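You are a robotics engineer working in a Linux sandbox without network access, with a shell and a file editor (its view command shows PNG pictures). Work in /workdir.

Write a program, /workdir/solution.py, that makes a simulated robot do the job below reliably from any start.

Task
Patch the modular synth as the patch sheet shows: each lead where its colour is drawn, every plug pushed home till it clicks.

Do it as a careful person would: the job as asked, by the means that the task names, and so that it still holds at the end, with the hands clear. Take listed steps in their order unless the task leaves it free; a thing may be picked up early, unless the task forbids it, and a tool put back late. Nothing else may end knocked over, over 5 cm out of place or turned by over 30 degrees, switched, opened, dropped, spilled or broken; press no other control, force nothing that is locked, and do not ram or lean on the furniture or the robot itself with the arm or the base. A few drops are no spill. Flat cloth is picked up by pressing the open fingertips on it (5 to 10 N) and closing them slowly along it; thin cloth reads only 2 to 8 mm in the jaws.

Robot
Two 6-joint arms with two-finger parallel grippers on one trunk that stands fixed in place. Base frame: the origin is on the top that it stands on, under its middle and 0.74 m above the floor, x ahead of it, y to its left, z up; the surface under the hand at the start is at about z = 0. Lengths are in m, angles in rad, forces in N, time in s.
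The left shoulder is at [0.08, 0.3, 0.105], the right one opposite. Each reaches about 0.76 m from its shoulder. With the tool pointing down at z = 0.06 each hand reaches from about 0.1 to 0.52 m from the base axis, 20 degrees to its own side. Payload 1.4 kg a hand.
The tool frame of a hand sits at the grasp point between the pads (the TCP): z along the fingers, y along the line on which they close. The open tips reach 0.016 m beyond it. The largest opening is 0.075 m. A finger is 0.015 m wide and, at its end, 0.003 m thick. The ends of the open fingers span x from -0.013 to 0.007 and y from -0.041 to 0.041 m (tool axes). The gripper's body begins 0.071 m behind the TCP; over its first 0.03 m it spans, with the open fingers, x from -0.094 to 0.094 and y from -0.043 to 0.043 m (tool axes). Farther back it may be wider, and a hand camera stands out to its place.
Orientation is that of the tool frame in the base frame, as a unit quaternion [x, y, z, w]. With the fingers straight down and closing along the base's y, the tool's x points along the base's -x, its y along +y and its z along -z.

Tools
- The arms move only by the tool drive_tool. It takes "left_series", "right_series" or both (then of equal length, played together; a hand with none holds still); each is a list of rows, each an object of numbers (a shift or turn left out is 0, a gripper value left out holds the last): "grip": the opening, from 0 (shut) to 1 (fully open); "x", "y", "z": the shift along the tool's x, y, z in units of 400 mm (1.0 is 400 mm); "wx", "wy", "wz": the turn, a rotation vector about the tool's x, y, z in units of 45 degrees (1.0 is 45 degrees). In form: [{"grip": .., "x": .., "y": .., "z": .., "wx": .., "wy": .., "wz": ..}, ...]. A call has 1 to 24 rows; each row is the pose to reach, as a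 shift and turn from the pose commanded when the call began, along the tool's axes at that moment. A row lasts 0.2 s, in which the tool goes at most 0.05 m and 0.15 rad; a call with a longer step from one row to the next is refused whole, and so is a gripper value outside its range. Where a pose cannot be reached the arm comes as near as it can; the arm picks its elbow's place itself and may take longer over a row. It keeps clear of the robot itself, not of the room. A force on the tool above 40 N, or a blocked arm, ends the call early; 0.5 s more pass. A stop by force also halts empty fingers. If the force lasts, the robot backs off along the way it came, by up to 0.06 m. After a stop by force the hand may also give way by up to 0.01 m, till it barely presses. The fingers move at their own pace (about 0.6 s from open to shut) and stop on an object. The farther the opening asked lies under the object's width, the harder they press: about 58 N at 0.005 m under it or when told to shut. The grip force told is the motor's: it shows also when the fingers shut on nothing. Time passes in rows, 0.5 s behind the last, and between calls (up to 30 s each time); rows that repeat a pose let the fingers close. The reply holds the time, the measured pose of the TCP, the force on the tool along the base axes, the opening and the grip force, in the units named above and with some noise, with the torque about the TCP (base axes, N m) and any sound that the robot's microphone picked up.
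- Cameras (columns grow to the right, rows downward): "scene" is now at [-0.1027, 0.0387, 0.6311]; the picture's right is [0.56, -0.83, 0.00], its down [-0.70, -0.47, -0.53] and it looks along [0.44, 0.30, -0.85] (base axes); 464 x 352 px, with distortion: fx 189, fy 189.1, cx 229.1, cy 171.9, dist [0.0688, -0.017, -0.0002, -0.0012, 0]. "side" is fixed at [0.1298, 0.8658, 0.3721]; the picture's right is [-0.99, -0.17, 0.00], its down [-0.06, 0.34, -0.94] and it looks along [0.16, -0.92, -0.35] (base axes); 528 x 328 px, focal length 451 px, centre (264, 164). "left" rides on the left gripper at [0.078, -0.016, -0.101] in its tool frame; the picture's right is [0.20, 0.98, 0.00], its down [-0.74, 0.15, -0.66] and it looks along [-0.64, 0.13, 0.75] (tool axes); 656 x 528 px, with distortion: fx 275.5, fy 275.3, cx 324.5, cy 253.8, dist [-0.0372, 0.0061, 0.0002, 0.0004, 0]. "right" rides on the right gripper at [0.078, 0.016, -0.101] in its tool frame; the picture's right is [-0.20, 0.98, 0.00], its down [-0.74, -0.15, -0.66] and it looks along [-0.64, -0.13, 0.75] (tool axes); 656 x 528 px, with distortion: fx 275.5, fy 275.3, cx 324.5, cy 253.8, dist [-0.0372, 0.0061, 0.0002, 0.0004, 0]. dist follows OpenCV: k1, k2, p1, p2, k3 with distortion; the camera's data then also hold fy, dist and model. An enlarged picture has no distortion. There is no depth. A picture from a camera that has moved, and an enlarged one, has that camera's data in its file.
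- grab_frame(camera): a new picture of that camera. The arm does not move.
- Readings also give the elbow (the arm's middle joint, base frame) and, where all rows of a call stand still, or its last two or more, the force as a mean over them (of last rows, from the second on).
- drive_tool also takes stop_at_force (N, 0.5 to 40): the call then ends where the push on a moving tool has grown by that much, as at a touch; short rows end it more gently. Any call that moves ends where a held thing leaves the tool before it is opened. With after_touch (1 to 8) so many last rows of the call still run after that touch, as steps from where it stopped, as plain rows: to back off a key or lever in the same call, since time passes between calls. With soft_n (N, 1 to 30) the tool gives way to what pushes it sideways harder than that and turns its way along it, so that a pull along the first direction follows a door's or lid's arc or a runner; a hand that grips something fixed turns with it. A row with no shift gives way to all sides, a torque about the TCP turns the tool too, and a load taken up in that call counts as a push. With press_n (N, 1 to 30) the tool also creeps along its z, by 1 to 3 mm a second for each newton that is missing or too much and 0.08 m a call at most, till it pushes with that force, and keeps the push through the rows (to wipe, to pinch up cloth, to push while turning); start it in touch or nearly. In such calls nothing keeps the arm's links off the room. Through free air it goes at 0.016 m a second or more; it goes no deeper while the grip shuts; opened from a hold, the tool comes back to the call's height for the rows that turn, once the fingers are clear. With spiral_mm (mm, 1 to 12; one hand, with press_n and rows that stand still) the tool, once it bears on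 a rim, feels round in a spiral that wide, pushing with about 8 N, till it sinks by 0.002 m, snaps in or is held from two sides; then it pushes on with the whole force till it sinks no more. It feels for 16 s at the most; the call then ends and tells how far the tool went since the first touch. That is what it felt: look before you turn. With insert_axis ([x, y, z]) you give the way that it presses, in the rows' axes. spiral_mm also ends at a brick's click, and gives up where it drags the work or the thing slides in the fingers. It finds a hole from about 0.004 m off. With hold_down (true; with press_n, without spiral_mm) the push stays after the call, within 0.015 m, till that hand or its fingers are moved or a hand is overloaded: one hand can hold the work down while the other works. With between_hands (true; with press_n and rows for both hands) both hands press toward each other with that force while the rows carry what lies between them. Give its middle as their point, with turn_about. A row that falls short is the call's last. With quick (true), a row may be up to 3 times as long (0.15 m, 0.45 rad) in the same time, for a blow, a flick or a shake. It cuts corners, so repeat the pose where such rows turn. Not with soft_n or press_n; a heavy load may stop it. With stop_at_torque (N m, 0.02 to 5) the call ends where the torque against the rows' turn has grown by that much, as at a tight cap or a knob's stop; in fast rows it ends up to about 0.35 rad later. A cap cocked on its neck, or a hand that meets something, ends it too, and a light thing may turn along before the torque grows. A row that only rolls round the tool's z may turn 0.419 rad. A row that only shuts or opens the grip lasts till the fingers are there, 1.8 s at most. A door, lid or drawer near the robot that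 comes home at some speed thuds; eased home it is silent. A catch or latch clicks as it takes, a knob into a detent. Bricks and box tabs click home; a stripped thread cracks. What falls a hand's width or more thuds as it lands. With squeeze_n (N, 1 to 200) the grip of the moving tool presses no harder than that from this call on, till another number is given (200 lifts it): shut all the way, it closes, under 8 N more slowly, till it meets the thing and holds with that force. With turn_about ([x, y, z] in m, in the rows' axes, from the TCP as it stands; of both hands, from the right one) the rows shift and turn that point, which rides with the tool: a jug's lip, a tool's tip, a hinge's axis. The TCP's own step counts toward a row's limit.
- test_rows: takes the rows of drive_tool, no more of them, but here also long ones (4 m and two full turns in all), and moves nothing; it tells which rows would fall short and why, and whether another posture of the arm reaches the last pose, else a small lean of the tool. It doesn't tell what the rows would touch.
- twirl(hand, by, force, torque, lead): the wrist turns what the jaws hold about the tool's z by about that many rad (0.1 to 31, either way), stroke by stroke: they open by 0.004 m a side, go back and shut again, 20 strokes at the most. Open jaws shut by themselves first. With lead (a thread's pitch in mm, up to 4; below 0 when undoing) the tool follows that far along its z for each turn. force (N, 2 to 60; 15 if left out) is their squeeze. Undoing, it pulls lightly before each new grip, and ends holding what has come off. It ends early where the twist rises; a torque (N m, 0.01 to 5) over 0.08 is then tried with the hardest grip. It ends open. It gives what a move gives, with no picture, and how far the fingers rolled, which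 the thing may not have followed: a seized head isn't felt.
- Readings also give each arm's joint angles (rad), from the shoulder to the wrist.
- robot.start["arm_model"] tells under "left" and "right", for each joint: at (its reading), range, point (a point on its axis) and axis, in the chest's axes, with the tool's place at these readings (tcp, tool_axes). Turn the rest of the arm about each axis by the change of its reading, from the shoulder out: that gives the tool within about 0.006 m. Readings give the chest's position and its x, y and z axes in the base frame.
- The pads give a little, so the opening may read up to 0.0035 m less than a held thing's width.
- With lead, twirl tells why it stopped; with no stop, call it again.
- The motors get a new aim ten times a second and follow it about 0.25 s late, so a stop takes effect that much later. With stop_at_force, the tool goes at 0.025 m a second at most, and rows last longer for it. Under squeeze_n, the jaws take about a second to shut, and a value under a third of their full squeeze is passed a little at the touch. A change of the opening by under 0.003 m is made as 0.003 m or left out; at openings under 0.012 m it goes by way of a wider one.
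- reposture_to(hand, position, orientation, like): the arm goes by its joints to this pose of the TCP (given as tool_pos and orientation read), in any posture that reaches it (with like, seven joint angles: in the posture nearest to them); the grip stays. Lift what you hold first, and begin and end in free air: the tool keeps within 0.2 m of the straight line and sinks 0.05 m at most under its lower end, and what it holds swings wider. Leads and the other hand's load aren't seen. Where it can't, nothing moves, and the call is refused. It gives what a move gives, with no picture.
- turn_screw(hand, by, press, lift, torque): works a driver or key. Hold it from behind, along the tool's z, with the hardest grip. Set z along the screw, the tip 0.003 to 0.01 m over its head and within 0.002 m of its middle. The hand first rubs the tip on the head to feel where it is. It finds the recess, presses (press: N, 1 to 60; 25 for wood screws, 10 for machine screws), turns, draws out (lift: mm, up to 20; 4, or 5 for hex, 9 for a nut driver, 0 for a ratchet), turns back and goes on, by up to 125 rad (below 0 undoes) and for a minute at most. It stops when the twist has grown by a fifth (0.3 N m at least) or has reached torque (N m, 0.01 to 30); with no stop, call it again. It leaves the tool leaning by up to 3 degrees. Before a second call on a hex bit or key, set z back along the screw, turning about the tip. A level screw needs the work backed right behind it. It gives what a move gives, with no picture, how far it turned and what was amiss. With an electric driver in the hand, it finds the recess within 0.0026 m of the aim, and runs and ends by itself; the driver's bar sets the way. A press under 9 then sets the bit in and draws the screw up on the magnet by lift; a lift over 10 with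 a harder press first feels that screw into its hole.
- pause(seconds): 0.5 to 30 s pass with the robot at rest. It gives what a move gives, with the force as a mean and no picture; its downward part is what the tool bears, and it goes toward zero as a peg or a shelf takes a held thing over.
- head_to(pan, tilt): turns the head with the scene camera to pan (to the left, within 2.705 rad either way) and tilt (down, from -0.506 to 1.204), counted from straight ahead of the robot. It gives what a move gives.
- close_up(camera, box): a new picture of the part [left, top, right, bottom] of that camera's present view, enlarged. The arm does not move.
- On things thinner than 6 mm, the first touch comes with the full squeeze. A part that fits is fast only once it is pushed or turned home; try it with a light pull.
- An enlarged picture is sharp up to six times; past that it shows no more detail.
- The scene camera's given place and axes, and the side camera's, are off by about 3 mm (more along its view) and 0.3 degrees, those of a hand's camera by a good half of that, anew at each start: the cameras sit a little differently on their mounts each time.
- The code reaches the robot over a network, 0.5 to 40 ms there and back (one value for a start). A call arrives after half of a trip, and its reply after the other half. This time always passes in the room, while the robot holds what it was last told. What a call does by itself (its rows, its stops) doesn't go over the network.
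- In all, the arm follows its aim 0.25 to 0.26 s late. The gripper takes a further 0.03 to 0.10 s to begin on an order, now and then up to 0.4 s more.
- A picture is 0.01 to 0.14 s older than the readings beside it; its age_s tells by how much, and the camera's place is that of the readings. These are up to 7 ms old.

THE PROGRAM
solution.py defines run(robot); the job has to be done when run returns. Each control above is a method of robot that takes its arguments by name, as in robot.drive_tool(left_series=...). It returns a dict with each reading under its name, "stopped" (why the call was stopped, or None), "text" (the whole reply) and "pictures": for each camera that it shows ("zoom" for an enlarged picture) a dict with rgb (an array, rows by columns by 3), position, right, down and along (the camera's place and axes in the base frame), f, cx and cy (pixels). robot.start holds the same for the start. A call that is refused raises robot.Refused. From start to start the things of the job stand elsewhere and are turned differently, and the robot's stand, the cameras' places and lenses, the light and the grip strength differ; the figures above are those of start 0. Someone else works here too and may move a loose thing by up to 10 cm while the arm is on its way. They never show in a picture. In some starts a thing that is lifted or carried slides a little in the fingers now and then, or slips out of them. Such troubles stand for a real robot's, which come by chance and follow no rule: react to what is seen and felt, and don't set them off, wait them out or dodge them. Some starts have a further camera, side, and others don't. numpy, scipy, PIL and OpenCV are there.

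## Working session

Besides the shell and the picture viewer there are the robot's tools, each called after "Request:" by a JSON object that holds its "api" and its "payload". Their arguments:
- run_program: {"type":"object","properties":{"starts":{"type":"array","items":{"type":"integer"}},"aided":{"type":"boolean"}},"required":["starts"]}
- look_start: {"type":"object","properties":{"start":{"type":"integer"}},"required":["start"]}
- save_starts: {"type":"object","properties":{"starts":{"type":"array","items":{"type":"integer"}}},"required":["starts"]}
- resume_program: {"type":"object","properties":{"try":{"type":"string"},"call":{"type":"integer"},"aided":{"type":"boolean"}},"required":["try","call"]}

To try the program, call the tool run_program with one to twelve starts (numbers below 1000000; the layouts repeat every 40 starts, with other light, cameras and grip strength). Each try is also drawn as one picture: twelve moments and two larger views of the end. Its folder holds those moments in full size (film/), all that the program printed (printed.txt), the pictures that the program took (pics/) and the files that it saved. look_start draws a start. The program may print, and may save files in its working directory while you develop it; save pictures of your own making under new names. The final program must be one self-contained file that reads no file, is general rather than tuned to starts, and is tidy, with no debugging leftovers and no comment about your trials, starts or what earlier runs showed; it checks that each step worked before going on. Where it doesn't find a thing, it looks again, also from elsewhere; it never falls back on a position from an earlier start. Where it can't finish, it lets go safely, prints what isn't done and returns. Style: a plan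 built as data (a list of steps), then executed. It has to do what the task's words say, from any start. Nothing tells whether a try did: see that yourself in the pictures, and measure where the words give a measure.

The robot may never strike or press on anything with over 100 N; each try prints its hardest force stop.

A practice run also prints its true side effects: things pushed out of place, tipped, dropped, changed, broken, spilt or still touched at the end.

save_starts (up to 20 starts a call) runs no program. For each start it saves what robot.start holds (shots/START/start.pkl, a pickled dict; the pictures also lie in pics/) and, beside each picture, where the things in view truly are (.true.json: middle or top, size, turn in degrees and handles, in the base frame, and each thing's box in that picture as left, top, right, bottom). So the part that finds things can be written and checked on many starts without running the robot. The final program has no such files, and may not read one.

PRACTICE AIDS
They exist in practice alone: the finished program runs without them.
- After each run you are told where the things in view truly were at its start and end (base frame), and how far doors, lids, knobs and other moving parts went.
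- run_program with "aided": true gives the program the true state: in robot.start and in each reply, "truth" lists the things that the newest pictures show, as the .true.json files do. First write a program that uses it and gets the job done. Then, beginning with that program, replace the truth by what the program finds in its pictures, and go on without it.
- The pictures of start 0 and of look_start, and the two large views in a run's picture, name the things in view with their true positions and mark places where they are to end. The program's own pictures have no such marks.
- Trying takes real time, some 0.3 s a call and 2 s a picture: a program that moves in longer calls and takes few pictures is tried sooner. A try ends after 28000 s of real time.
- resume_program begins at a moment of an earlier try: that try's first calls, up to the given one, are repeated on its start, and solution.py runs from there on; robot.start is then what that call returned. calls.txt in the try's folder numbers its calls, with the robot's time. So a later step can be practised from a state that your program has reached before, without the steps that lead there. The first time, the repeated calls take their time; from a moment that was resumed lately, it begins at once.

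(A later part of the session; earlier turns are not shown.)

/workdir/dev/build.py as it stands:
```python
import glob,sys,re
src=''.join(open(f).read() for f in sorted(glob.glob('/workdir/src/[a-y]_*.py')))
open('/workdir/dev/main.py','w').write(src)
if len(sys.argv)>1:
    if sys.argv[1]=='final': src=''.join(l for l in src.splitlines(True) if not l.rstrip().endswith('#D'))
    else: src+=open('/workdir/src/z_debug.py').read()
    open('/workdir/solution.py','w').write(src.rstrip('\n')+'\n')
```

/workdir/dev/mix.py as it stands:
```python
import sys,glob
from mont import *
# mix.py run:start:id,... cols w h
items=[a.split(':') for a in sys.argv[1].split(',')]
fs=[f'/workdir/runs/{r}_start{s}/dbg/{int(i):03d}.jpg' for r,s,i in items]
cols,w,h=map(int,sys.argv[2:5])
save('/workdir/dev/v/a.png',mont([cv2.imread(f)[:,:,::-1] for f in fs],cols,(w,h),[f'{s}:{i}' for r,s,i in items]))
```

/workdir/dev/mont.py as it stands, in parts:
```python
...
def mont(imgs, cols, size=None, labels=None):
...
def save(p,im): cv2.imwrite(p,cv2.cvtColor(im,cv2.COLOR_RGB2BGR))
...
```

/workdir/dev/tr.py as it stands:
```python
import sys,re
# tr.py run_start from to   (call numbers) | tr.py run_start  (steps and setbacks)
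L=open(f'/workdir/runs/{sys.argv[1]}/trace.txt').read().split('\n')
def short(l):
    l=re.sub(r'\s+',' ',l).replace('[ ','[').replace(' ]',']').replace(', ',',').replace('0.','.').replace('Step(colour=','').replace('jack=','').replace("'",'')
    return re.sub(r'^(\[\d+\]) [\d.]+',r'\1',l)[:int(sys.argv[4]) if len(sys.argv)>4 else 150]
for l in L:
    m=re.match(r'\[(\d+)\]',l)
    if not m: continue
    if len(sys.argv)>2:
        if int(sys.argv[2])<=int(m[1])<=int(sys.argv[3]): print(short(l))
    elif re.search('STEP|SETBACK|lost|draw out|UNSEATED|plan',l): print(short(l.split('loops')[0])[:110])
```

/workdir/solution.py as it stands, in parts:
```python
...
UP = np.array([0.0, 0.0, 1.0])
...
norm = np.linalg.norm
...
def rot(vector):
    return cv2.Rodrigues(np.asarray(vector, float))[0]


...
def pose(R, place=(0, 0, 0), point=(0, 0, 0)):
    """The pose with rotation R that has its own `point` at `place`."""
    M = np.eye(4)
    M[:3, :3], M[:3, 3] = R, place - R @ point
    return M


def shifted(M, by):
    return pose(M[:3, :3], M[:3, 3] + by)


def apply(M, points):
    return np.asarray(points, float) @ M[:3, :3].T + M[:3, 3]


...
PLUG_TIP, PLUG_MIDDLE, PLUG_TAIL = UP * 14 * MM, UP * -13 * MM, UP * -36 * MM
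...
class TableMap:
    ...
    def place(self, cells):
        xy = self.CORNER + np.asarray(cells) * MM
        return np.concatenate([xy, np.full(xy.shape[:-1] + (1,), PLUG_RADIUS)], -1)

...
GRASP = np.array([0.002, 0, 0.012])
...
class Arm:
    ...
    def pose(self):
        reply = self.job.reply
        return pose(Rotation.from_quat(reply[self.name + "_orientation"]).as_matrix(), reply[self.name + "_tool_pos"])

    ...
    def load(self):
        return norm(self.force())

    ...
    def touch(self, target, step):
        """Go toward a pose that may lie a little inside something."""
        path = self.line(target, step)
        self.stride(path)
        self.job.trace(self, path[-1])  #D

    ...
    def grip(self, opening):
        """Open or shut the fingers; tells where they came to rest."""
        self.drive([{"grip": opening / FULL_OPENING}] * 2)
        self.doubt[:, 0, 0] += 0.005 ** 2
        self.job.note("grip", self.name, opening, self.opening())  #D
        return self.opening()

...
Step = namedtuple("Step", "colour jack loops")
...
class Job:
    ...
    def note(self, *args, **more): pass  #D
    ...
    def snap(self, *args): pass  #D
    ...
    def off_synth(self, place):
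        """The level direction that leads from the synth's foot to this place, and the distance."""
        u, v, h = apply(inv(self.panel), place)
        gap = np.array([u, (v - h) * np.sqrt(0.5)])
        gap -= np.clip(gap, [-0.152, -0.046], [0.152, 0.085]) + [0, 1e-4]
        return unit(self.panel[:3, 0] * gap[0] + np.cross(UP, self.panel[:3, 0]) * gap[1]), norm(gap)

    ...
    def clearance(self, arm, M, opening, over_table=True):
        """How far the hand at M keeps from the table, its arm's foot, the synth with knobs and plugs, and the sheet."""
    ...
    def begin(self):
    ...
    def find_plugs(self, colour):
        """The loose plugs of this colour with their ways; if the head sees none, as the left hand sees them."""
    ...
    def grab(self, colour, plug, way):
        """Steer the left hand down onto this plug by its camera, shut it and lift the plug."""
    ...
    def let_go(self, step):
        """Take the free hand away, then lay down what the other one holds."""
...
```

```bash
cd /workdir/dev; python3 mix.py 037:29:58,037:29:59,037:29:60,037:29:62,037:29:64,037:29:65 3 520 400; cp v/a.png v/b.png;  python3 mix.py 037:38:108,037:38:115,037:38:117,037:38:122,037:38:124,037:38:125 3 520 400; cat ../src/d_table.py
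```

```text
# ---------------------------------------------------------------- what lies on the table

class TableMap:
    """The table in front of the robot seen from above, a cell to the millimetre: one layer for each colour."""
    CORNER, SHAPE = np.array([0.07, -0.22]), (490, 800)

    def __init__(self, pictures, panel, plugged):
        self.eye = pictures[0].position
        cells = self.place(np.moveaxis(np.indices(self.SHAPE), 0, -1))
        self.layers = {colour: np.zeros(self.SHAPE, np.float32) for colour in COLOURS}
        inset = np.zeros(self.SHAPE)
        for picture in pictures:
            uv = picture.project(cells)
            margin = np.minimum(uv, picture.size - 1 - uv).min(2)
            better, inset = margin > inset, np.maximum(inset, margin)
            for colour, layer in self.layers.items():
                layer[better] = sample(picture.tint(colour), uv)[better]
        face, *cheeks = [apply(panel, on_panel([(u, v) for u in ends for v in (-66, 70)], 0.004))
                         for ends in ((-154, 154), (-154, -138), (138, 154))]
        hidden = [face] + [np.vstack([cheek, cheek * [1, 1, 0]]) for cheek in cheeks]
        hidden += [apply(M, np.vstack([BODY, TAPER]) * 1.2) for M in plugged]
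        self.open = 1 - filled(self.SHAPE, *[self.shadow(points) for points in hidden])
        for layer in self.layers.values():
            layer *= self.open
            full = np.clip(cv2.blur(layer, (7, 7)).max(), 0.6, 1)
            layer[:] = np.clip((layer / full - 0.45) / 0.3, 0, 1)

    def place(self, cells):
        xy = self.CORNER + np.asarray(cells) * MM
        return np.concatenate([xy, np.full(xy.shape[:-1] + (1,), PLUG_RADIUS)], -1)

    def shadow(self, points):
        """The map's (column, row) that these points cover for the camera."""
        rays = points - self.eye
        xy = self.eye[:2] + rays[..., :2] * (PLUG_RADIUS - self.eye[2]) / rays[..., 2:]
        return ((xy - self.CORNER) / MM)[..., ::-1]

    def plugs(self, colour):
        """Poses of the plugs of this colour, the clearest first."""
        layer, found = self.layers[colour], []
        thick = cv2.blur(layer, (9, 9))
        while thick.max() > 0.55 and len(found) < 12:
            cell = np.array(np.unravel_index(thick.argmax(), self.SHAPE))
            score, M = self.match_plug(layer, cell)
            found.append((score, M))
            cv2.circle(thick, cell[::-1].tolist(), 6, 0, -1)
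            if score > 0.5:
                thick *= 1 - filled(self.SHAPE, self.shadow(apply(M, np.vstack([BODY, TAPER]))))
        plugs = []
        for score, M in sorted(found, key=lambda item: -item[0]):
            middle = apply(M, PLUG_MIDDLE)
            offsets = [apply(inv(other), middle) - PLUG_MIDDLE for _, other in plugs]
            if score > 0.5 and all(norm(d[:2]) > 0.009 or abs(d[2]) > 0.028 for d in offsets):
                plugs.append((score, M))
        self.scores = [round(s, 2) for s, _ in plugs], [round(s, 2) for s, _ in found]  #D
        return [M for _, M in plugs]

    def match_plug(self, layer, cell, n=42, reach=14):
        patch = cv2.getRectSubPix(layer, (2 * (n + reach) + 1,) * 2, cell[::-1].astype(float).tolist())
        best = (-1, None)
        for angle in range(0, 360, 6):
            M = pose(axes(heading(angle), UP), self.place(cell), PLUG_MIDDLE)
            body, tail, core, nose = [filled((2 * n + 1,) * 2, self.shadow(apply(M, part)) - cell[::-1] + n)
                                      for part in (BODY, TAPER, BODY * [0.4, 0.4, 1], rings((2, 4), (12, 4)))]
            tail, nose = tail * (1 - body), nose * (1 - body)
            rim = cv2.dilate(body, np.ones((7, 7))) * (1 - body) * (1 - tail)
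            pattern = sum(weight * part / (part.sum() + 1)
                          for weight, part in ((1.2, body), (-0.4, core), (0.2, tail), (-0.5, rim), (-0.2, nose)))
            _, score, _, (column, row) = cv2.minMaxLoc(cv2.matchTemplate(patch, pattern, cv2.TM_CCORR))
            if score > best[0]:
                best = (score, shifted(M, np.array([row - reach, column - reach, 0]) * MM))
        return best

    def covers(self, upper, lower):
        """Whether one lead lies across the other: then it bridges gaps in that one."""
        lead, top = [(self.layers[colour] > 0.5).astype(np.uint8) for colour in (lower, upper)]
        core = cv2.erode(lead, np.ones((3, 3))) > 0
        bridges = cv2.dilate(top, np.ones((21, 21))) & cv2.dilate(lead, np.ones((31, 31)))
        pieces = [(np.bincount(ndi.label(mask, np.ones((3, 3)))[0][core]) > 10).sum() for mask in (lead, lead | bridges)]
        return pieces[0] > pieces[1]

    def middle(self, colour):
        return self.place(ndi.center_of_mass(cv2.erode(self.layers[colour], np.ones((3, 3))) + 1e-9))

    def room(self, colour):
        """For each cell, how far it is from the synth and from leads of other colours."""
        taken = sum(layer for c, layer in self.layers.items() if c != colour) + (1 - self.open)
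        return ndi.distance_transform_edt(taken < 0.5) * MM
```

View /workdir/dev/v/b.png

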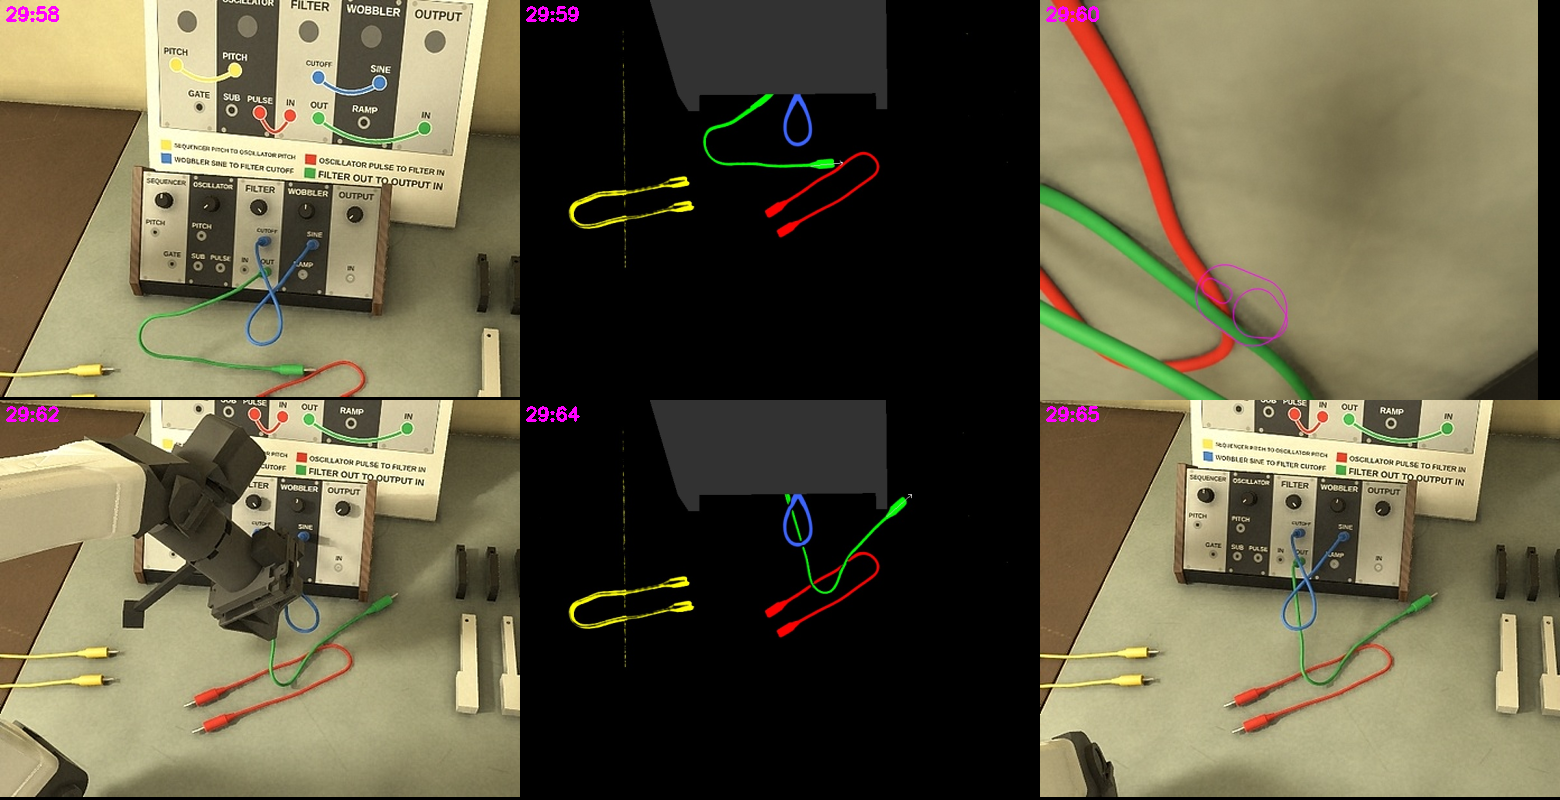

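View /workdir/dev/v/a.png

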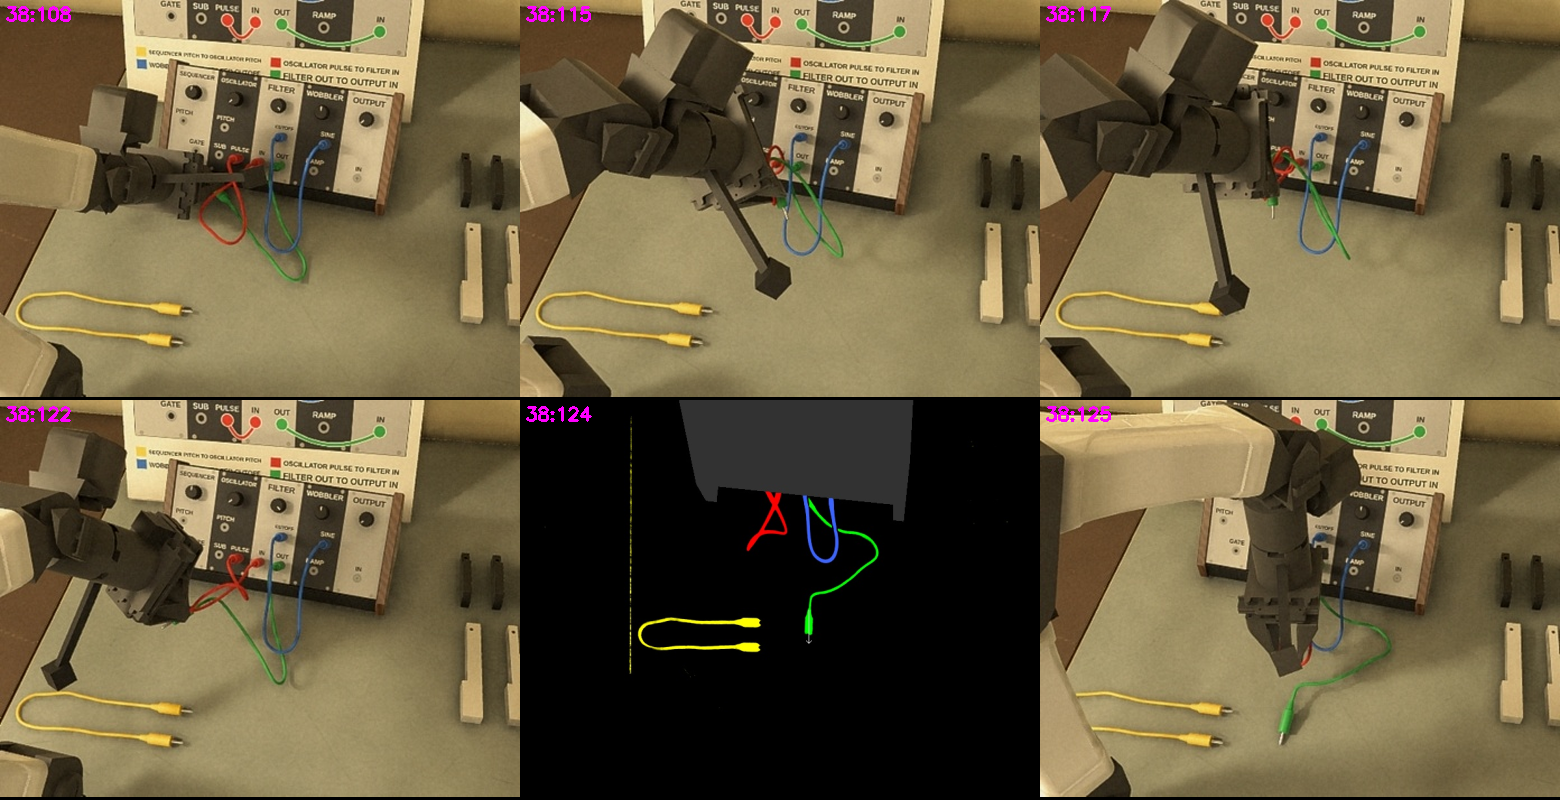

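```bash
cd /workdir/dev; grep -E "^\[(632|654|843|855)\]" /workdir/runs/037_start38/trace.txt | cut -c1-520; python3 tr.py 037_start38 652 657 200; python3 tr.py 037_start28 11 120 150 | grep -v "route\|synth\|panel at\|grip left .02"; ls /workdir/runs/037_start38/ /workdir/runs/037_start38/film
```

```text
[632] 665.0     left [0.204 0.141 0.049] err [8.3, -15.2, -30.1] F [0.1, -0.1, -2.4] w 0.0261 left hand out of reach, approached as far as the arm can: row 1 (row 1: the arm would meet the robot's body; short by 0.024 m and 0.017 rad)
[632] 665.0  route left 1 0.002
[654] 684.5     left [0.253 0.139 0.07 ] err [35.2, 4.1, -7.6] F [4.8, 5.6, -0.1] w 0.0219
[843] 876.7     left [0.251 0.142 0.073] err [34.7, 6.3, -4.8] F [7.8, 5.7, 0.6] w 0.0219
[855] 887.1     left [0.249 0.143 0.071] err [30.9, 4.8, -6.4] F [8.3, 4.7, 1.2] w 0.0219
[652] <124> plugs green [.79] [(([.2 ,.135]),(18.0),([[.05,8. ,. ,.]]))]
[653] grip left .022 .0222
[653] route left 1 .031
[654] left [.253 .139 .07] err [35.2,4.1,-7.6] F [4.8,5.6,-.1] w .0219
[655] <125> snap
[656] SETBACK green output in something holds the left hand back
[657] <126> snap
[657] STEP yellow,sequencer pitch,loops=(red,blue,green)) 0
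[11] plan [filter out,output in,filter cutoff,wobbler sine,sequencer pitch,oscillator pitch,oscillator pulse,filter in]
[11] STEP green,filter out,loops=()) 0
[21] <003> plugs green [.87,.84] [(([.318,.182]),(-12.0),([[.218,9. ,12. ,.]])),(([.286,.202]),(-12.0),([[.1,9. ,. ,.]]))]
[23] left [.282 .201 .076] err [-1.0,3.5,-1.7] F [.5,1.0,1.2] w .0223
[24] <004> watch left .82 .95 [1.9 -3.4 -1.3] [-2. 1. -3.] in tool [.8 -27.3 78.8]
[26] left [.327 .195 .033] err [1.1,1.7,-.7] F [-2.7,-.2,-.1] w .0223
[27] <005> watch left .79 .95 [3.1 2.3 2.3] [-1. 1. .] in tool [13.8 2. 26.9]
[28] left [.329 .196 .018] err [-.2,-.4,2.0] F [.1,-.4,.9] w .0223
[29] grip left 0 .0102
[31] left [.308 .212 .07] err [18.3,15.8,-6.9] F [3.8,4.5,-6.6] w .0102
[32] <006> snap
[33] SETBACK green filter out something holds the left hand back
[34] <007> snap
[35] left [.317 .208 .07] err [7.2,4.7,-1.5] F [1.6,.9,-3.4] w .0102
[35] lay down [.24 .21 .006] [. . -1.] [-.172 -.985 -.001]
[36] left [.298 .219 .075] err [19.5,11.7,-4.1] F [7.1,4.3,-3.9] w .0102
[37] <008> snap
[41] left [.303 .208 .136] err [-3.5,-4.1,2.9] F [.2,-.8,-1.4] w .026
[51] left [.298 .447 .203] err [-1.5,-2.9,3.1] F [1.9,.6,1.5] w .026
[51] STEP green,filter out,loops=()) 1
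[61] <010> plugs green [.77,.67] [(([.29 ,.189]),(-12.0),([[.885,9. ,. ,.003]])),(([.284,.203]),(-12.0),([[1.334,9. ,. ,-.003]]))]
[63] left [.267 .201 .074] err [-2.3,-1.9,-3.0] F [-.3,1.9,.6] w .022
[64] <011> watch left .71 .78 [-2.5 1.2 -5.4] [19. -11. 1.] in tool [-21.5 -3.5 73.1]
[66] left [.295 .208 .038] err [1.5,-1.2,2.1] F [.6,.3,.4] w .022
[67] <012> watch left .63 .74 [.3 4.2 1.9] [-4. 4. -3.] in tool [16. 1.9 31.2]
[68] left [.299 .211 .018] err [3.6,-3.1,1.8] F [-.2,-.7,1.6] w .0226
[69] grip left 0 .0208
[69] SETBACK green filter out the left hands opening reads 2.8 mm: it has no proper hold
[70] <013> snap
[73] left [.288 .212 .079] err [-.2,.4,-2.5] F [.8,.7,-.6] w .026
[83] left [.299 .448 .2] err [-1.3,-1.5,.5] F [.7,-1.2,-1.7] w .026
[83] STEP green,filter out,loops=()) 2
[93] <015> plugs green [.77,.65] [(([.29,.19]),(-12.0),([[.767,9. ,. ,-.003]])),(([.284,.201]),(-12.0),([[1.232,9. ,. ,.003]]))]
[95] left [.267 .206 .079] err [-2.7,.0,1.1] F [1.0,.4,.7] w .022
[96] <016> watch left .72 .75 [2.1 -6. 1.1] [5. -3. 3.] in tool [6.2 -17.5 76.8]
[98] left [.296 .2 .035] err [2.3,.5,-3.4] F [.2,1.1,1.6] w .022
[99] <017> watch left .7 .73 [1.7 1.6 .] [2. -1. 1.] in tool [16.6 1.2 26.7]
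[100] left [.301 .198 .02] err [6.2,-2.8,1.8] F [-.7,1.0,.9] w .0217
[101] grip left 0 .0102
[102] left [.296 .21 .054] err [13.8,11.8,-2.6] F [4.1,5.0,-4.4] w .0102
[103] <018> snap
[104] SETBACK green filter out something holds the left hand back
[105] <019> snap
[106] left [.302 .204 .05] err [8.7,5.9,.1] F [1.1,2.8,-2.6] w .0102
[106] lay down [.235 .2 .006] [. . -1.] [-.184 -.983 .007]
[107] left [.286 .214 .063] err [16.4,1.8,-2.0] F [5.2,2.8,-5.7] w .0102
[108] <020> snap
[112] left [.282 .202 .112] err [-2.7,.7,.8] F [.6,.5,-2.5] w .026
[120] left [.3 .447 .197] err [.3,-3.0,-2.7] F [.6,-1.2,-.7] w .026
[120] STEP green,filter out,loops=()) 3
/workdir/runs/037_start38/:
calls.txt
dbg
film
film.png
pics
printed.txt
solution.py
trace.txt

/workdir/runs/037_start38/film:
00_0s.png
01_37s.png
02_72s.png
03_109s.png
04_152s.png
05_210s.png
06_325s.png
07_446s.png
08_583s.png
09_685s.png
10_801s.png
11_923s.png
```

```bash
cd /workdir/dev; python3 mix.py 037:28:2,037:28:3,037:28:6,037:28:9,037:28:18,037:38:125 3 520 400; cp v/a.png v/b.png; python3 - <<'EOF'
from mont import *
import glob
fs=['/workdir/runs/037_start38/film/09_685s.png','/workdir/start0/pics/000_side.png']
for f in fs: print(cv2.imread(f).shape)
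save('/workdir/dev/v/a.png',mont([cv2.imread(f)[:,:,::-1] for f in fs],2,(760,520),['a','b']))
EOF
```

```text
(400, 640, 3)
(328, 528, 3)
```

View /workdir/dev/v/b.png

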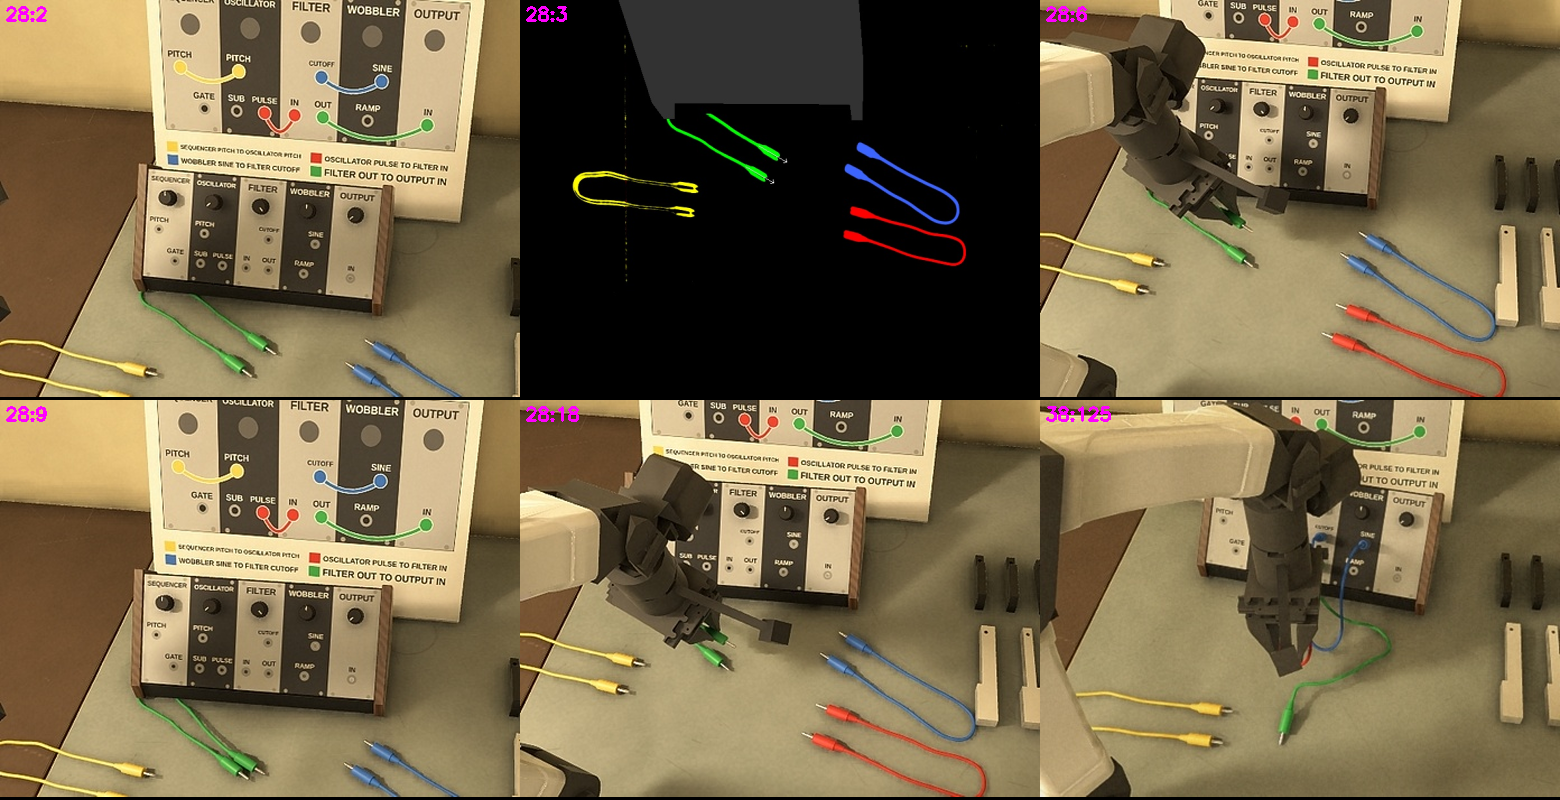

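View /workdir/dev/v/a.png

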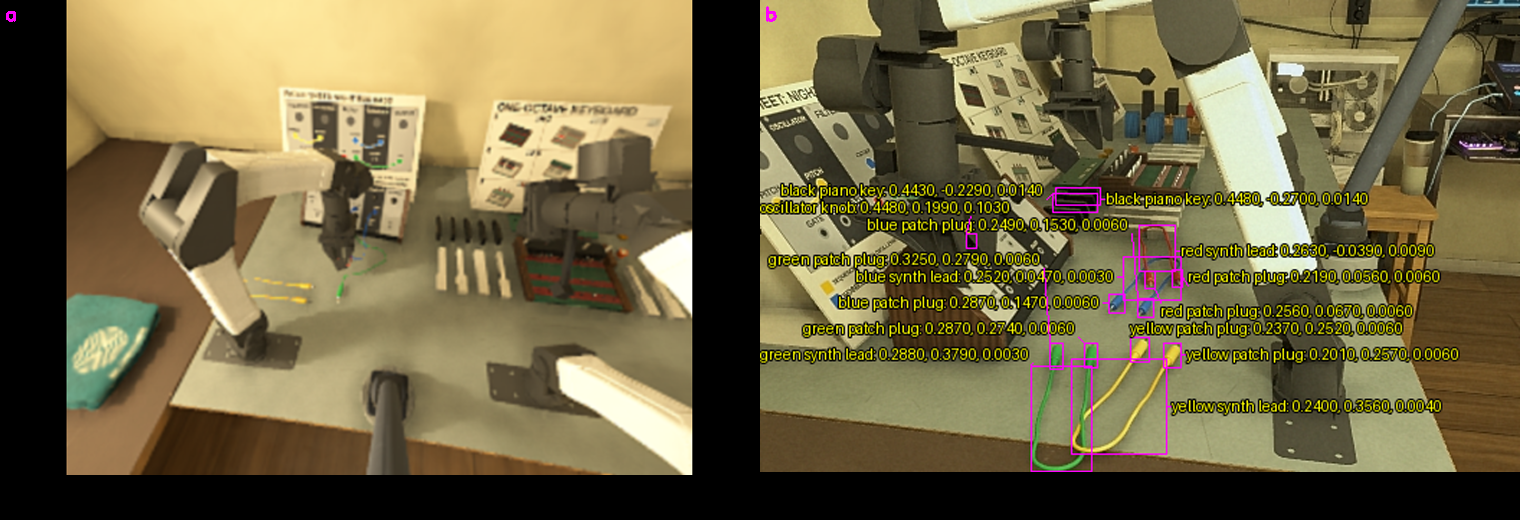

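```bash
cd /workdir/dev; cat > probe28.py <<'EOF'

def _run(robot):
    job = Job(robot)
    job.begin()
    left = job.left
    plugs = job.find_plugs("green")
    plug, ways = max(plugs, key=lambda p: p[0][0, 3])
    try:
        job.grab("green", plug, ways[0])
    except Setback as s:
        job.note("SETBACK", s)
    job.snap()
    # where the lead meets the synth
    cells = np.argwhere(job.table.layers["green"] > 0.5)
    places = job.table.place(cells)
    d = np.array([job.off_synth(p)[1] for p in places])
    near = places[d < d.min() + 0.006]
    entry = near[norm(near - plug[:3, 3], axis=1).argmin()]
    job.note("entry", entry, d.min())
    away = job.off_synth(entry)[0]
    R = left.pose()[:3, :3]
    tail = apply(job.held, PLUG_TAIL)
    for h in (0.06, 0.08, 0.1, 0.115, 0.13, 0.145, 0.16, 0.175, 0.19, 0.21, 0.24, 0.28):
        M = pose(R, entry + away * 0.03 + UP * h, tail)
        job.note("room", h, job.clearance(left, M, 0.01))
        try:
            left.touch(M, 0.01)
        except Setback as s:
            job.note("SETBACK", s)
            break
        job.snap()
        if left.load() > 22:
            break
    left.touch(shifted(left.pose(), UP * -0.04), 0.01)
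    left.grip(0.03)
EOF
python3 build.py dev; cat probe28.py >> ../solution.py
```

```text
(no output)
```

Request:
{"api": "run_program", "payload": {"starts": [28]}}

```text
start 28: the program ran to its end; ended at 50 s after 59 calls; force stops 0; side effects: none; picture: runs/038_start28/film.png
truly, at the start (base frame, m): yellow synth lead middle [0.273, 0.423, 0.003]; yellow patch plug middle [0.238, 0.324, 0.006], turned 152.0 degrees; yellow patch plug middle [0.276, 0.318, 0.006], turned 32.0 degrees; red synth lead middle [0.19, -0.037, 0.003]; red patch plug middle [0.2, 0.068, 0.006], turned 153.0 degrees; red patch plug middle [0.237, 0.058, 0.006], turned 7.0 degrees; blue synth lead middle [0.266, -0.034, 0.003]; blue patch plug middle [0.301, 0.065, 0.006], turned -15.0 degrees; blue patch plug middle [0.334, 0.047, 0.006], turned 35.0 degrees; green synth lead middle [0.365, 0.288, 0.002]; green patch plug middle [0.295, 0.209, 0.006], turned -23.0 degrees; green patch plug middle [0.327, 0.189, 0.006], turned 105.0 degrees; sequencer knob middle [0.454, 0.316, 0.103], turned to 135.0 degrees (shut 0.0, open 270.0); oscillator knob middle [0.453, 0.26, 0.103], turned to 0.0 degrees (shut 0.0, open 270.0); filter knob middle [0.452, 0.204, 0.103], turned to 270.0 degrees (shut 0.0, open 270.0); modular synth middle [0.449, 0.204, 0.063], turned -91.0 degrees
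truly, at the end (base frame, m): yellow synth lead middle [0.273, 0.425, 0.003]; yellow patch plug middle [0.238, 0.324, 0.006], turned 154.0 degrees; yellow patch plug middle [0.263, 0.326, 0.006], turned -11.0 degrees; red synth lead middle [0.19, -0.037, 0.003]; red patch plug middle [0.2, 0.068, 0.006], turned 153.0 degrees; red patch plug middle [0.237, 0.058, 0.006], turned 7.0 degrees; blue synth lead middle [0.266, -0.034, 0.003]; blue patch plug middle [0.301, 0.065, 0.006], turned -15.0 degrees; blue patch plug middle [0.334, 0.047, 0.006], turned 35.0 degrees; green synth lead middle [0.37, 0.327, 0.029]; green patch plug middle [0.432, 0.399, 0.006], turned -37.0 degrees; green patch plug middle [0.343, 0.242, 0.007], turned 169.0 degrees; sequencer knob middle [0.428, 0.309, 0.103], turned to 135.0 degrees (shut 0.0, open 270.0); oscillator knob middle [0.433, 0.254, 0.103], turned to 0.0 degrees (shut 0.0, open 270.0); filter knob middle [0.438, 0.198, 0.103], turned to 270.0 degrees (shut 0.0, open 270.0); white piano key middle [0.309, -0.264, 0.008], turned -91.0 degrees
truly, parts that move: sequencer knob turns from 0 (shut) to 270 (open) degrees: 135 at the start, 135 to 135 on the way, 135 at the end; oscillator knob turns from 0 (shut) to 270 (open) degrees: 0 at the start, 0 to 0 on the way, 0 at the end; filter knob turns from 0 (shut) to 270 (open) degrees: 270 at the start, 270 to 270 on the way, 270 at the end; wobbler knob turns from 0 (shut) to 270 (open) degrees: 135 at the start, 135 to 135 on the way, 135 at the end
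```

```bash
cd /workdir/dev; python3 tr.py 038_start28 25 70 150 | grep -v "route\|synth\|panel at\|snap"; python3 mix.py 038:28:7,038:28:9,038:28:11,038:28:13,038:28:15,038:28:18 3 520 400
```

```text
[26] left [.328 .194 .034] err [1.9,1.0,.2] F [-2.7,.5,-.3] w .0223
[27] <005> watch left .78 .95 [3.3 2.5 2.3] [-1. 1. .] in tool [13.4 3.2 27.5]
[28] left [.327 .196 .018] err [-2.8,.4,1.9] F [-.3,.0,1.9] w .0223
[29] grip left 0 .0102
[30] left [.318 .207 .051] err [15.0,1.3,-2.5] F [3.7,3.9,-4.3] w .0102
[32] SETBACK something holds the left hand back
[33] entry [.378 .276 .006] .0007510920854088693
[33] room .06 .03949625903422598
[34] left [.336 .26 .08] err [.7,-.2,.9] F [.0,-.8,-1.9] w .0102
[35] room .08 .052303653922963794
[36] left [.337 .26 .096] err [2.3,-.1,-2.7] F [.7,.3,-4.2] w .0102
[37] room .1 .06766517222477166
[38] left [.34 .265 .109] err [5.5,4.3,-1.1] F [1.6,-.1,-7.3] w .0102
[39] room .115 .08007598358339801
[40] left [.34 .265 .12] err [4.7,4.2,-13.8] F [1.9,1.2,-1.1] w .0102
[41] room .13 .09046778937834399
[42] left [.34 .268 .135] err [5.7,7.3,-14.0] F [1.7,.8,-9.2] w .0102
[43] room .145 .09814783057228343
[44] left [.34 .272 .149] err [5.3,11.4,-15.1] F [.5,1.7,-11.6] w .0102
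[45] room .16 .10717213865090058
[46] left [.338 .274 .166] err [2.9,13.6,-13.4] F [-.7,3.1,-12.1] w .0102
[47] room .175 .11726994134494013
[48] left [.335 .274 .181] err [.6,13.8,-12.7] F [-.5,1.8,-11.8] w .0102
[49] room .19 .1273349114031504
[50] left [.338 .274 .187] err [3.3,13.4,-21.6] F [.4,1.6,-12.1] w .0102
[51] room .21 .14136128637940187
[52] left [.334 .276 .203] err [.2,15.3,-25.8] F [1.3,2.3,-12.1] w .0102
[53] room .24 .16453631718774703
[54] left [.33 .275 .232] err [-2.1,14.9,-26.0] F [1.4,.9,-12.1] w .0102
[55] room .28 .1981021795700284
[56] left [.33 .275 .27] err [-1.2,14.3,-26.4] F [2.0,.7,-12.2] w .0102
[58] left [.33 .276 .231] err [.2,1.4,.7] F [1.0,1.3,2.1] w .0102
[59] grip left .03 .0301
```

View /workdir/dev/v/a.png

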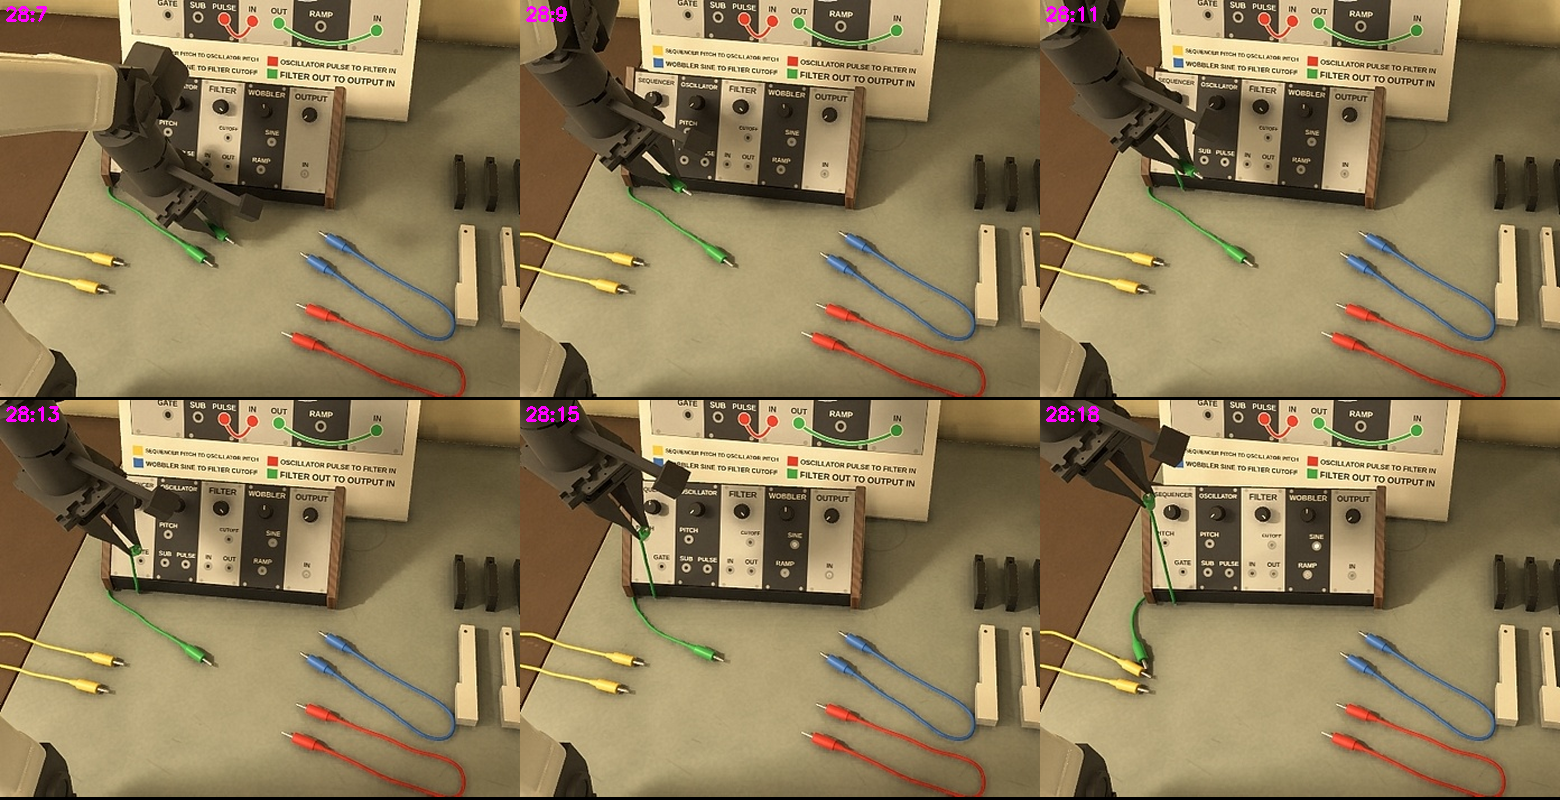

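```bash
cd /workdir/dev; python3 - <<'EOF'
from mont import *
im=cv2.imread('/workdir/runs/038_start28/film.png'); print(im.shape)
h,w=im.shape[:2]
cv2.imwrite('v/a.png',im[int(h*0.55):])
EOF
python3 mix.py 038:28:16,038:28:17,038:28:18 3 520 400 >/dev/null; cp v/a.png v/b.png; python3 - <<'EOF'
import cv2
im=cv2.imread('/workdir/runs/038_start28/film.png')
h,w=im.shape[:2]
cv2.imwrite('/workdir/dev/v/a.png',im[int(h*0.55):])
EOF
```

```text
(1000, 1280, 3)
```

View /workdir/dev/v/a.png

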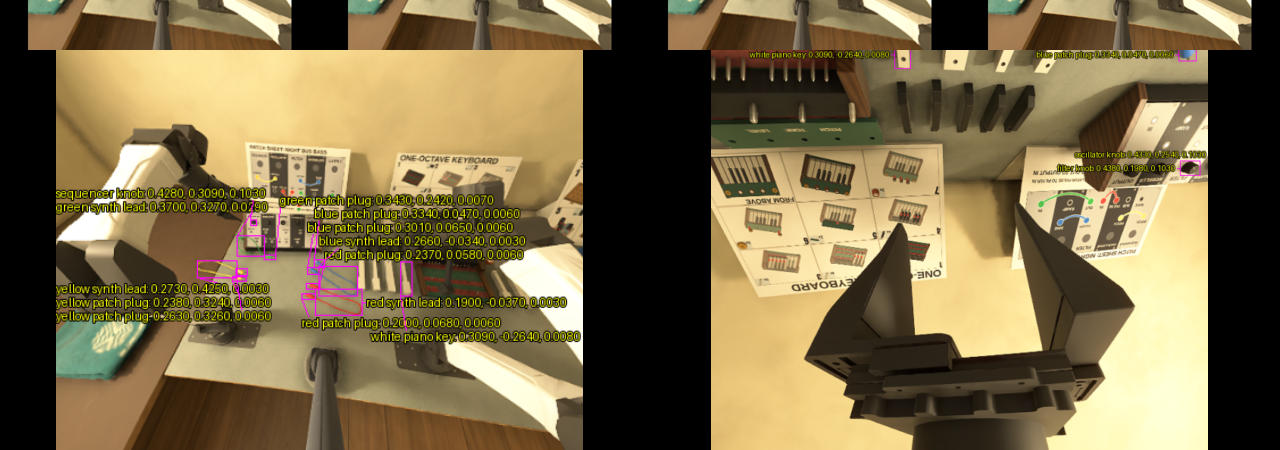

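```bash
cd /workdir/dev; python3 - <<'EOF'
s=open('probe28.py').read()
i=s.index('    for h in (')
s=s[:i]+'''    for h in np.arange(0.08, 0.41, 0.025):
        M = pose(rot([0, -3.5 * (h - 0.08), 0]) @ R, entry + away * max(0, 0.07 - h / 2) + UP * h, GRASP)
        job.note("room", round(h, 3), round(job.clearance(left, M, 0.01), 3))
        try:
            left.touch(M, 0.01)
        except Setback as s:
            job.note("SETBACK", s)
            break
        job.snap()
        if left.load() > 22:
            break
    job.holder = left
    job.let_go(Step("green", "filter out", ()))
    job.snap()
    job.find_plugs("green")
'''
open('probe28.py','w').write(s)
EOF
python3 build.py dev; cat probe28.py >> ../solution.py
```

```text
(no output)
```

Request:
{"api": "run_program", "payload": {"starts": [28]}}

```text
start 28: the program ran to its end; ended at 79 s after 86 calls; force stops 0; side effects: none; picture: runs/039_start28/film.png
truly, at the start (base frame, m): yellow synth lead middle [0.273, 0.423, 0.003]; yellow patch plug middle [0.238, 0.324, 0.006], turned 152.0 degrees; yellow patch plug middle [0.276, 0.318, 0.006], turned 32.0 degrees; red synth lead middle [0.19, -0.037, 0.003]; red patch plug middle [0.2, 0.068, 0.006], turned 153.0 degrees; red patch plug middle [0.237, 0.058, 0.006], turned 7.0 degrees; blue synth lead middle [0.266, -0.034, 0.003]; blue patch plug middle [0.301, 0.065, 0.006], turned -15.0 degrees; blue patch plug middle [0.334, 0.047, 0.006], turned 35.0 degrees; green synth lead middle [0.365, 0.288, 0.002]; green patch plug middle [0.295, 0.209, 0.006], turned -23.0 degrees; green patch plug middle [0.327, 0.189, 0.006], turned 105.0 degrees; sequencer knob middle [0.454, 0.316, 0.103], turned to 135.0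 degrees (shut 0.0, open 270.0); oscillator knob middle [0.453, 0.26, 0.103], turned to 0.0 degrees (shut 0.0, open 270.0); filter knob middle [0.452, 0.204, 0.103], turned to 270.0 degrees (shut 0.0, open 270.0); modular synth middle [0.449, 0.204, 0.063], turned -91.0 degrees
truly, at the end (base frame, m): yellow synth lead middle [0.272, 0.423, 0.003]; yellow patch plug middle [0.238, 0.324, 0.006], turned 144.0 degrees; yellow patch plug middle [0.275, 0.318, 0.006], turned 9.0 degrees; red synth lead middle [0.19, -0.037, 0.003]; red patch plug middle [0.2, 0.068, 0.006], turned 153.0 degrees; red patch plug middle [0.237, 0.058, 0.006], turned 7.0 degrees; blue synth lead middle [0.266, -0.034, 0.003]; blue patch plug middle [0.301, 0.065, 0.006], turned -15.0 degrees; blue patch plug middle [0.334, 0.047, 0.006], turned 35.0 degrees; green synth lead middle [0.382, 0.289, 0.045]; green patch plug middle [0.4, 0.378, 0.009], turned 30.0 degrees; green patch plug middle [0.334, 0.201, 0.008], turned 169.0 degrees; white piano key middle [0.309, -0.264, 0.008], turned -91.0 degrees; white piano key middle [0.309, -0.213, 0.008], turned -90.0 degrees; white piano key middle [0.308, -0.162, 0.008], turned -90.0 degrees; sequencer knob middle [0.441, 0.314, 0.103], turned to 135.0 degrees (shut 0.0, open 270.0)
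truly, parts that move: sequencer knob turns from 0 (shut) to 270 (open) degrees: 135 at the start, 135 to 135 on the way, 135 at the end; oscillator knob turns from 0 (shut) to 270 (open) degrees: 0 at the start, 0 to 0 on the way, 0 at the end; filter knob turns from 0 (shut) to 270 (open) degrees: 270 at the start, 270 to 270 on the way, 270 at the end; wobbler knob turns from 0 (shut) to 270 (open) degrees: 135 at the start, 135 to 135 on the way, 135 at the end
```

```bash
cd /workdir/dev; python3 tr.py 039_start28 30 120 150 | grep -v "route\|synth\|snap\|room"; ls /workdir/runs/039_start28/dbg | tail -1; python3 mix.py 039:28:13,039:28:15,039:28:17,039:28:18,039:28:20,039:28:22 3 520 400
```

```text
[31] left [.308 .212 .071] err [17.9,15.5,-6.6] F [4.7,3.8,-6.1] w .0099
[33] SETBACK something holds the left hand back
[34] entry [.378 .276 .006] .0010586012852733945
[35] left [.348 .279 .098] err [.7,-.9,.3] F [-1.4,-1.3,-.6] w .0099
[37] left [.358 .28 .116] err [-.4,.6,-6.7] F [.6,-.5,-5.2] w .0099
[39] left [.364 .279 .126] err [-6.2,-.3,-21.7] F [-.4,.2,-1.1] w .0099
[41] left [.367 .286 .15] err [-7.2,6.9,-21.8] F [-.1,.6,-1.8] w .0099
[43] left [.364 .291 .163] err [-9.6,11.8,-33.8] F [.0,1.1,-12.4] w .0099
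[45] left [.361 .294 .184] err [-11.5,14.3,-37.1] F [.6,.5,-12.2] w .0099
[47] left [.356 .295 .199] err [-15.1,15.3,-46.3] F [.8,.5,-14.4] w .0099
[49] left [.354 .292 .226] err [-16.7,13.0,-44.1] F [1.0,.1,-14.0] w .0099
[51] left [.353 .292 .244] err [-17.3,12.9,-5.6] F [.8,.0,-13.1] w .0099
[53] left [.35 .292 .264] err [-19.7,12.3,-54.1] F [.7,.7,-1.7] w .0099
[55] left [.351 .291 .284] err [-17.8,11.6,-59.3] F [.9,1.2,-11.4] w .0099
[57] left [.352 .292 .301] err [-15.6,12.7,-66.0] F [-.1,1.2,-11.5] w .0099
[59] left [.351 .293 .307] err [-16.9,13.6,-83.7] F [.5,1.5,-13.7] w .0099
[61] left [.36 .292 .338] err [-7.0,12.5,-77.6] F [.6,.7,-11.1] w .0099
[63] left [.322 .302 .308] err [-13.6,6.5,-46.3] F [1.3,-1.2,-11.1] w .0099
[66] grip left .026 .026
[68] left [.332 .3 .369] err [3.0,.1,1.1] F [-.3,-.7,-2.7] w .026
[78] left [.299 .448 .201] err [-1.0,-2.5,1.1] F [1.5,-.2,1.7] w .026
[80] <024> panel at [.422 .204 .075] 2.4
[86] <025> plugs green [.86] [(([.327,.194]),(-108.0),([[.237,-65. ,12. ,.]]))]
025.jpg
```

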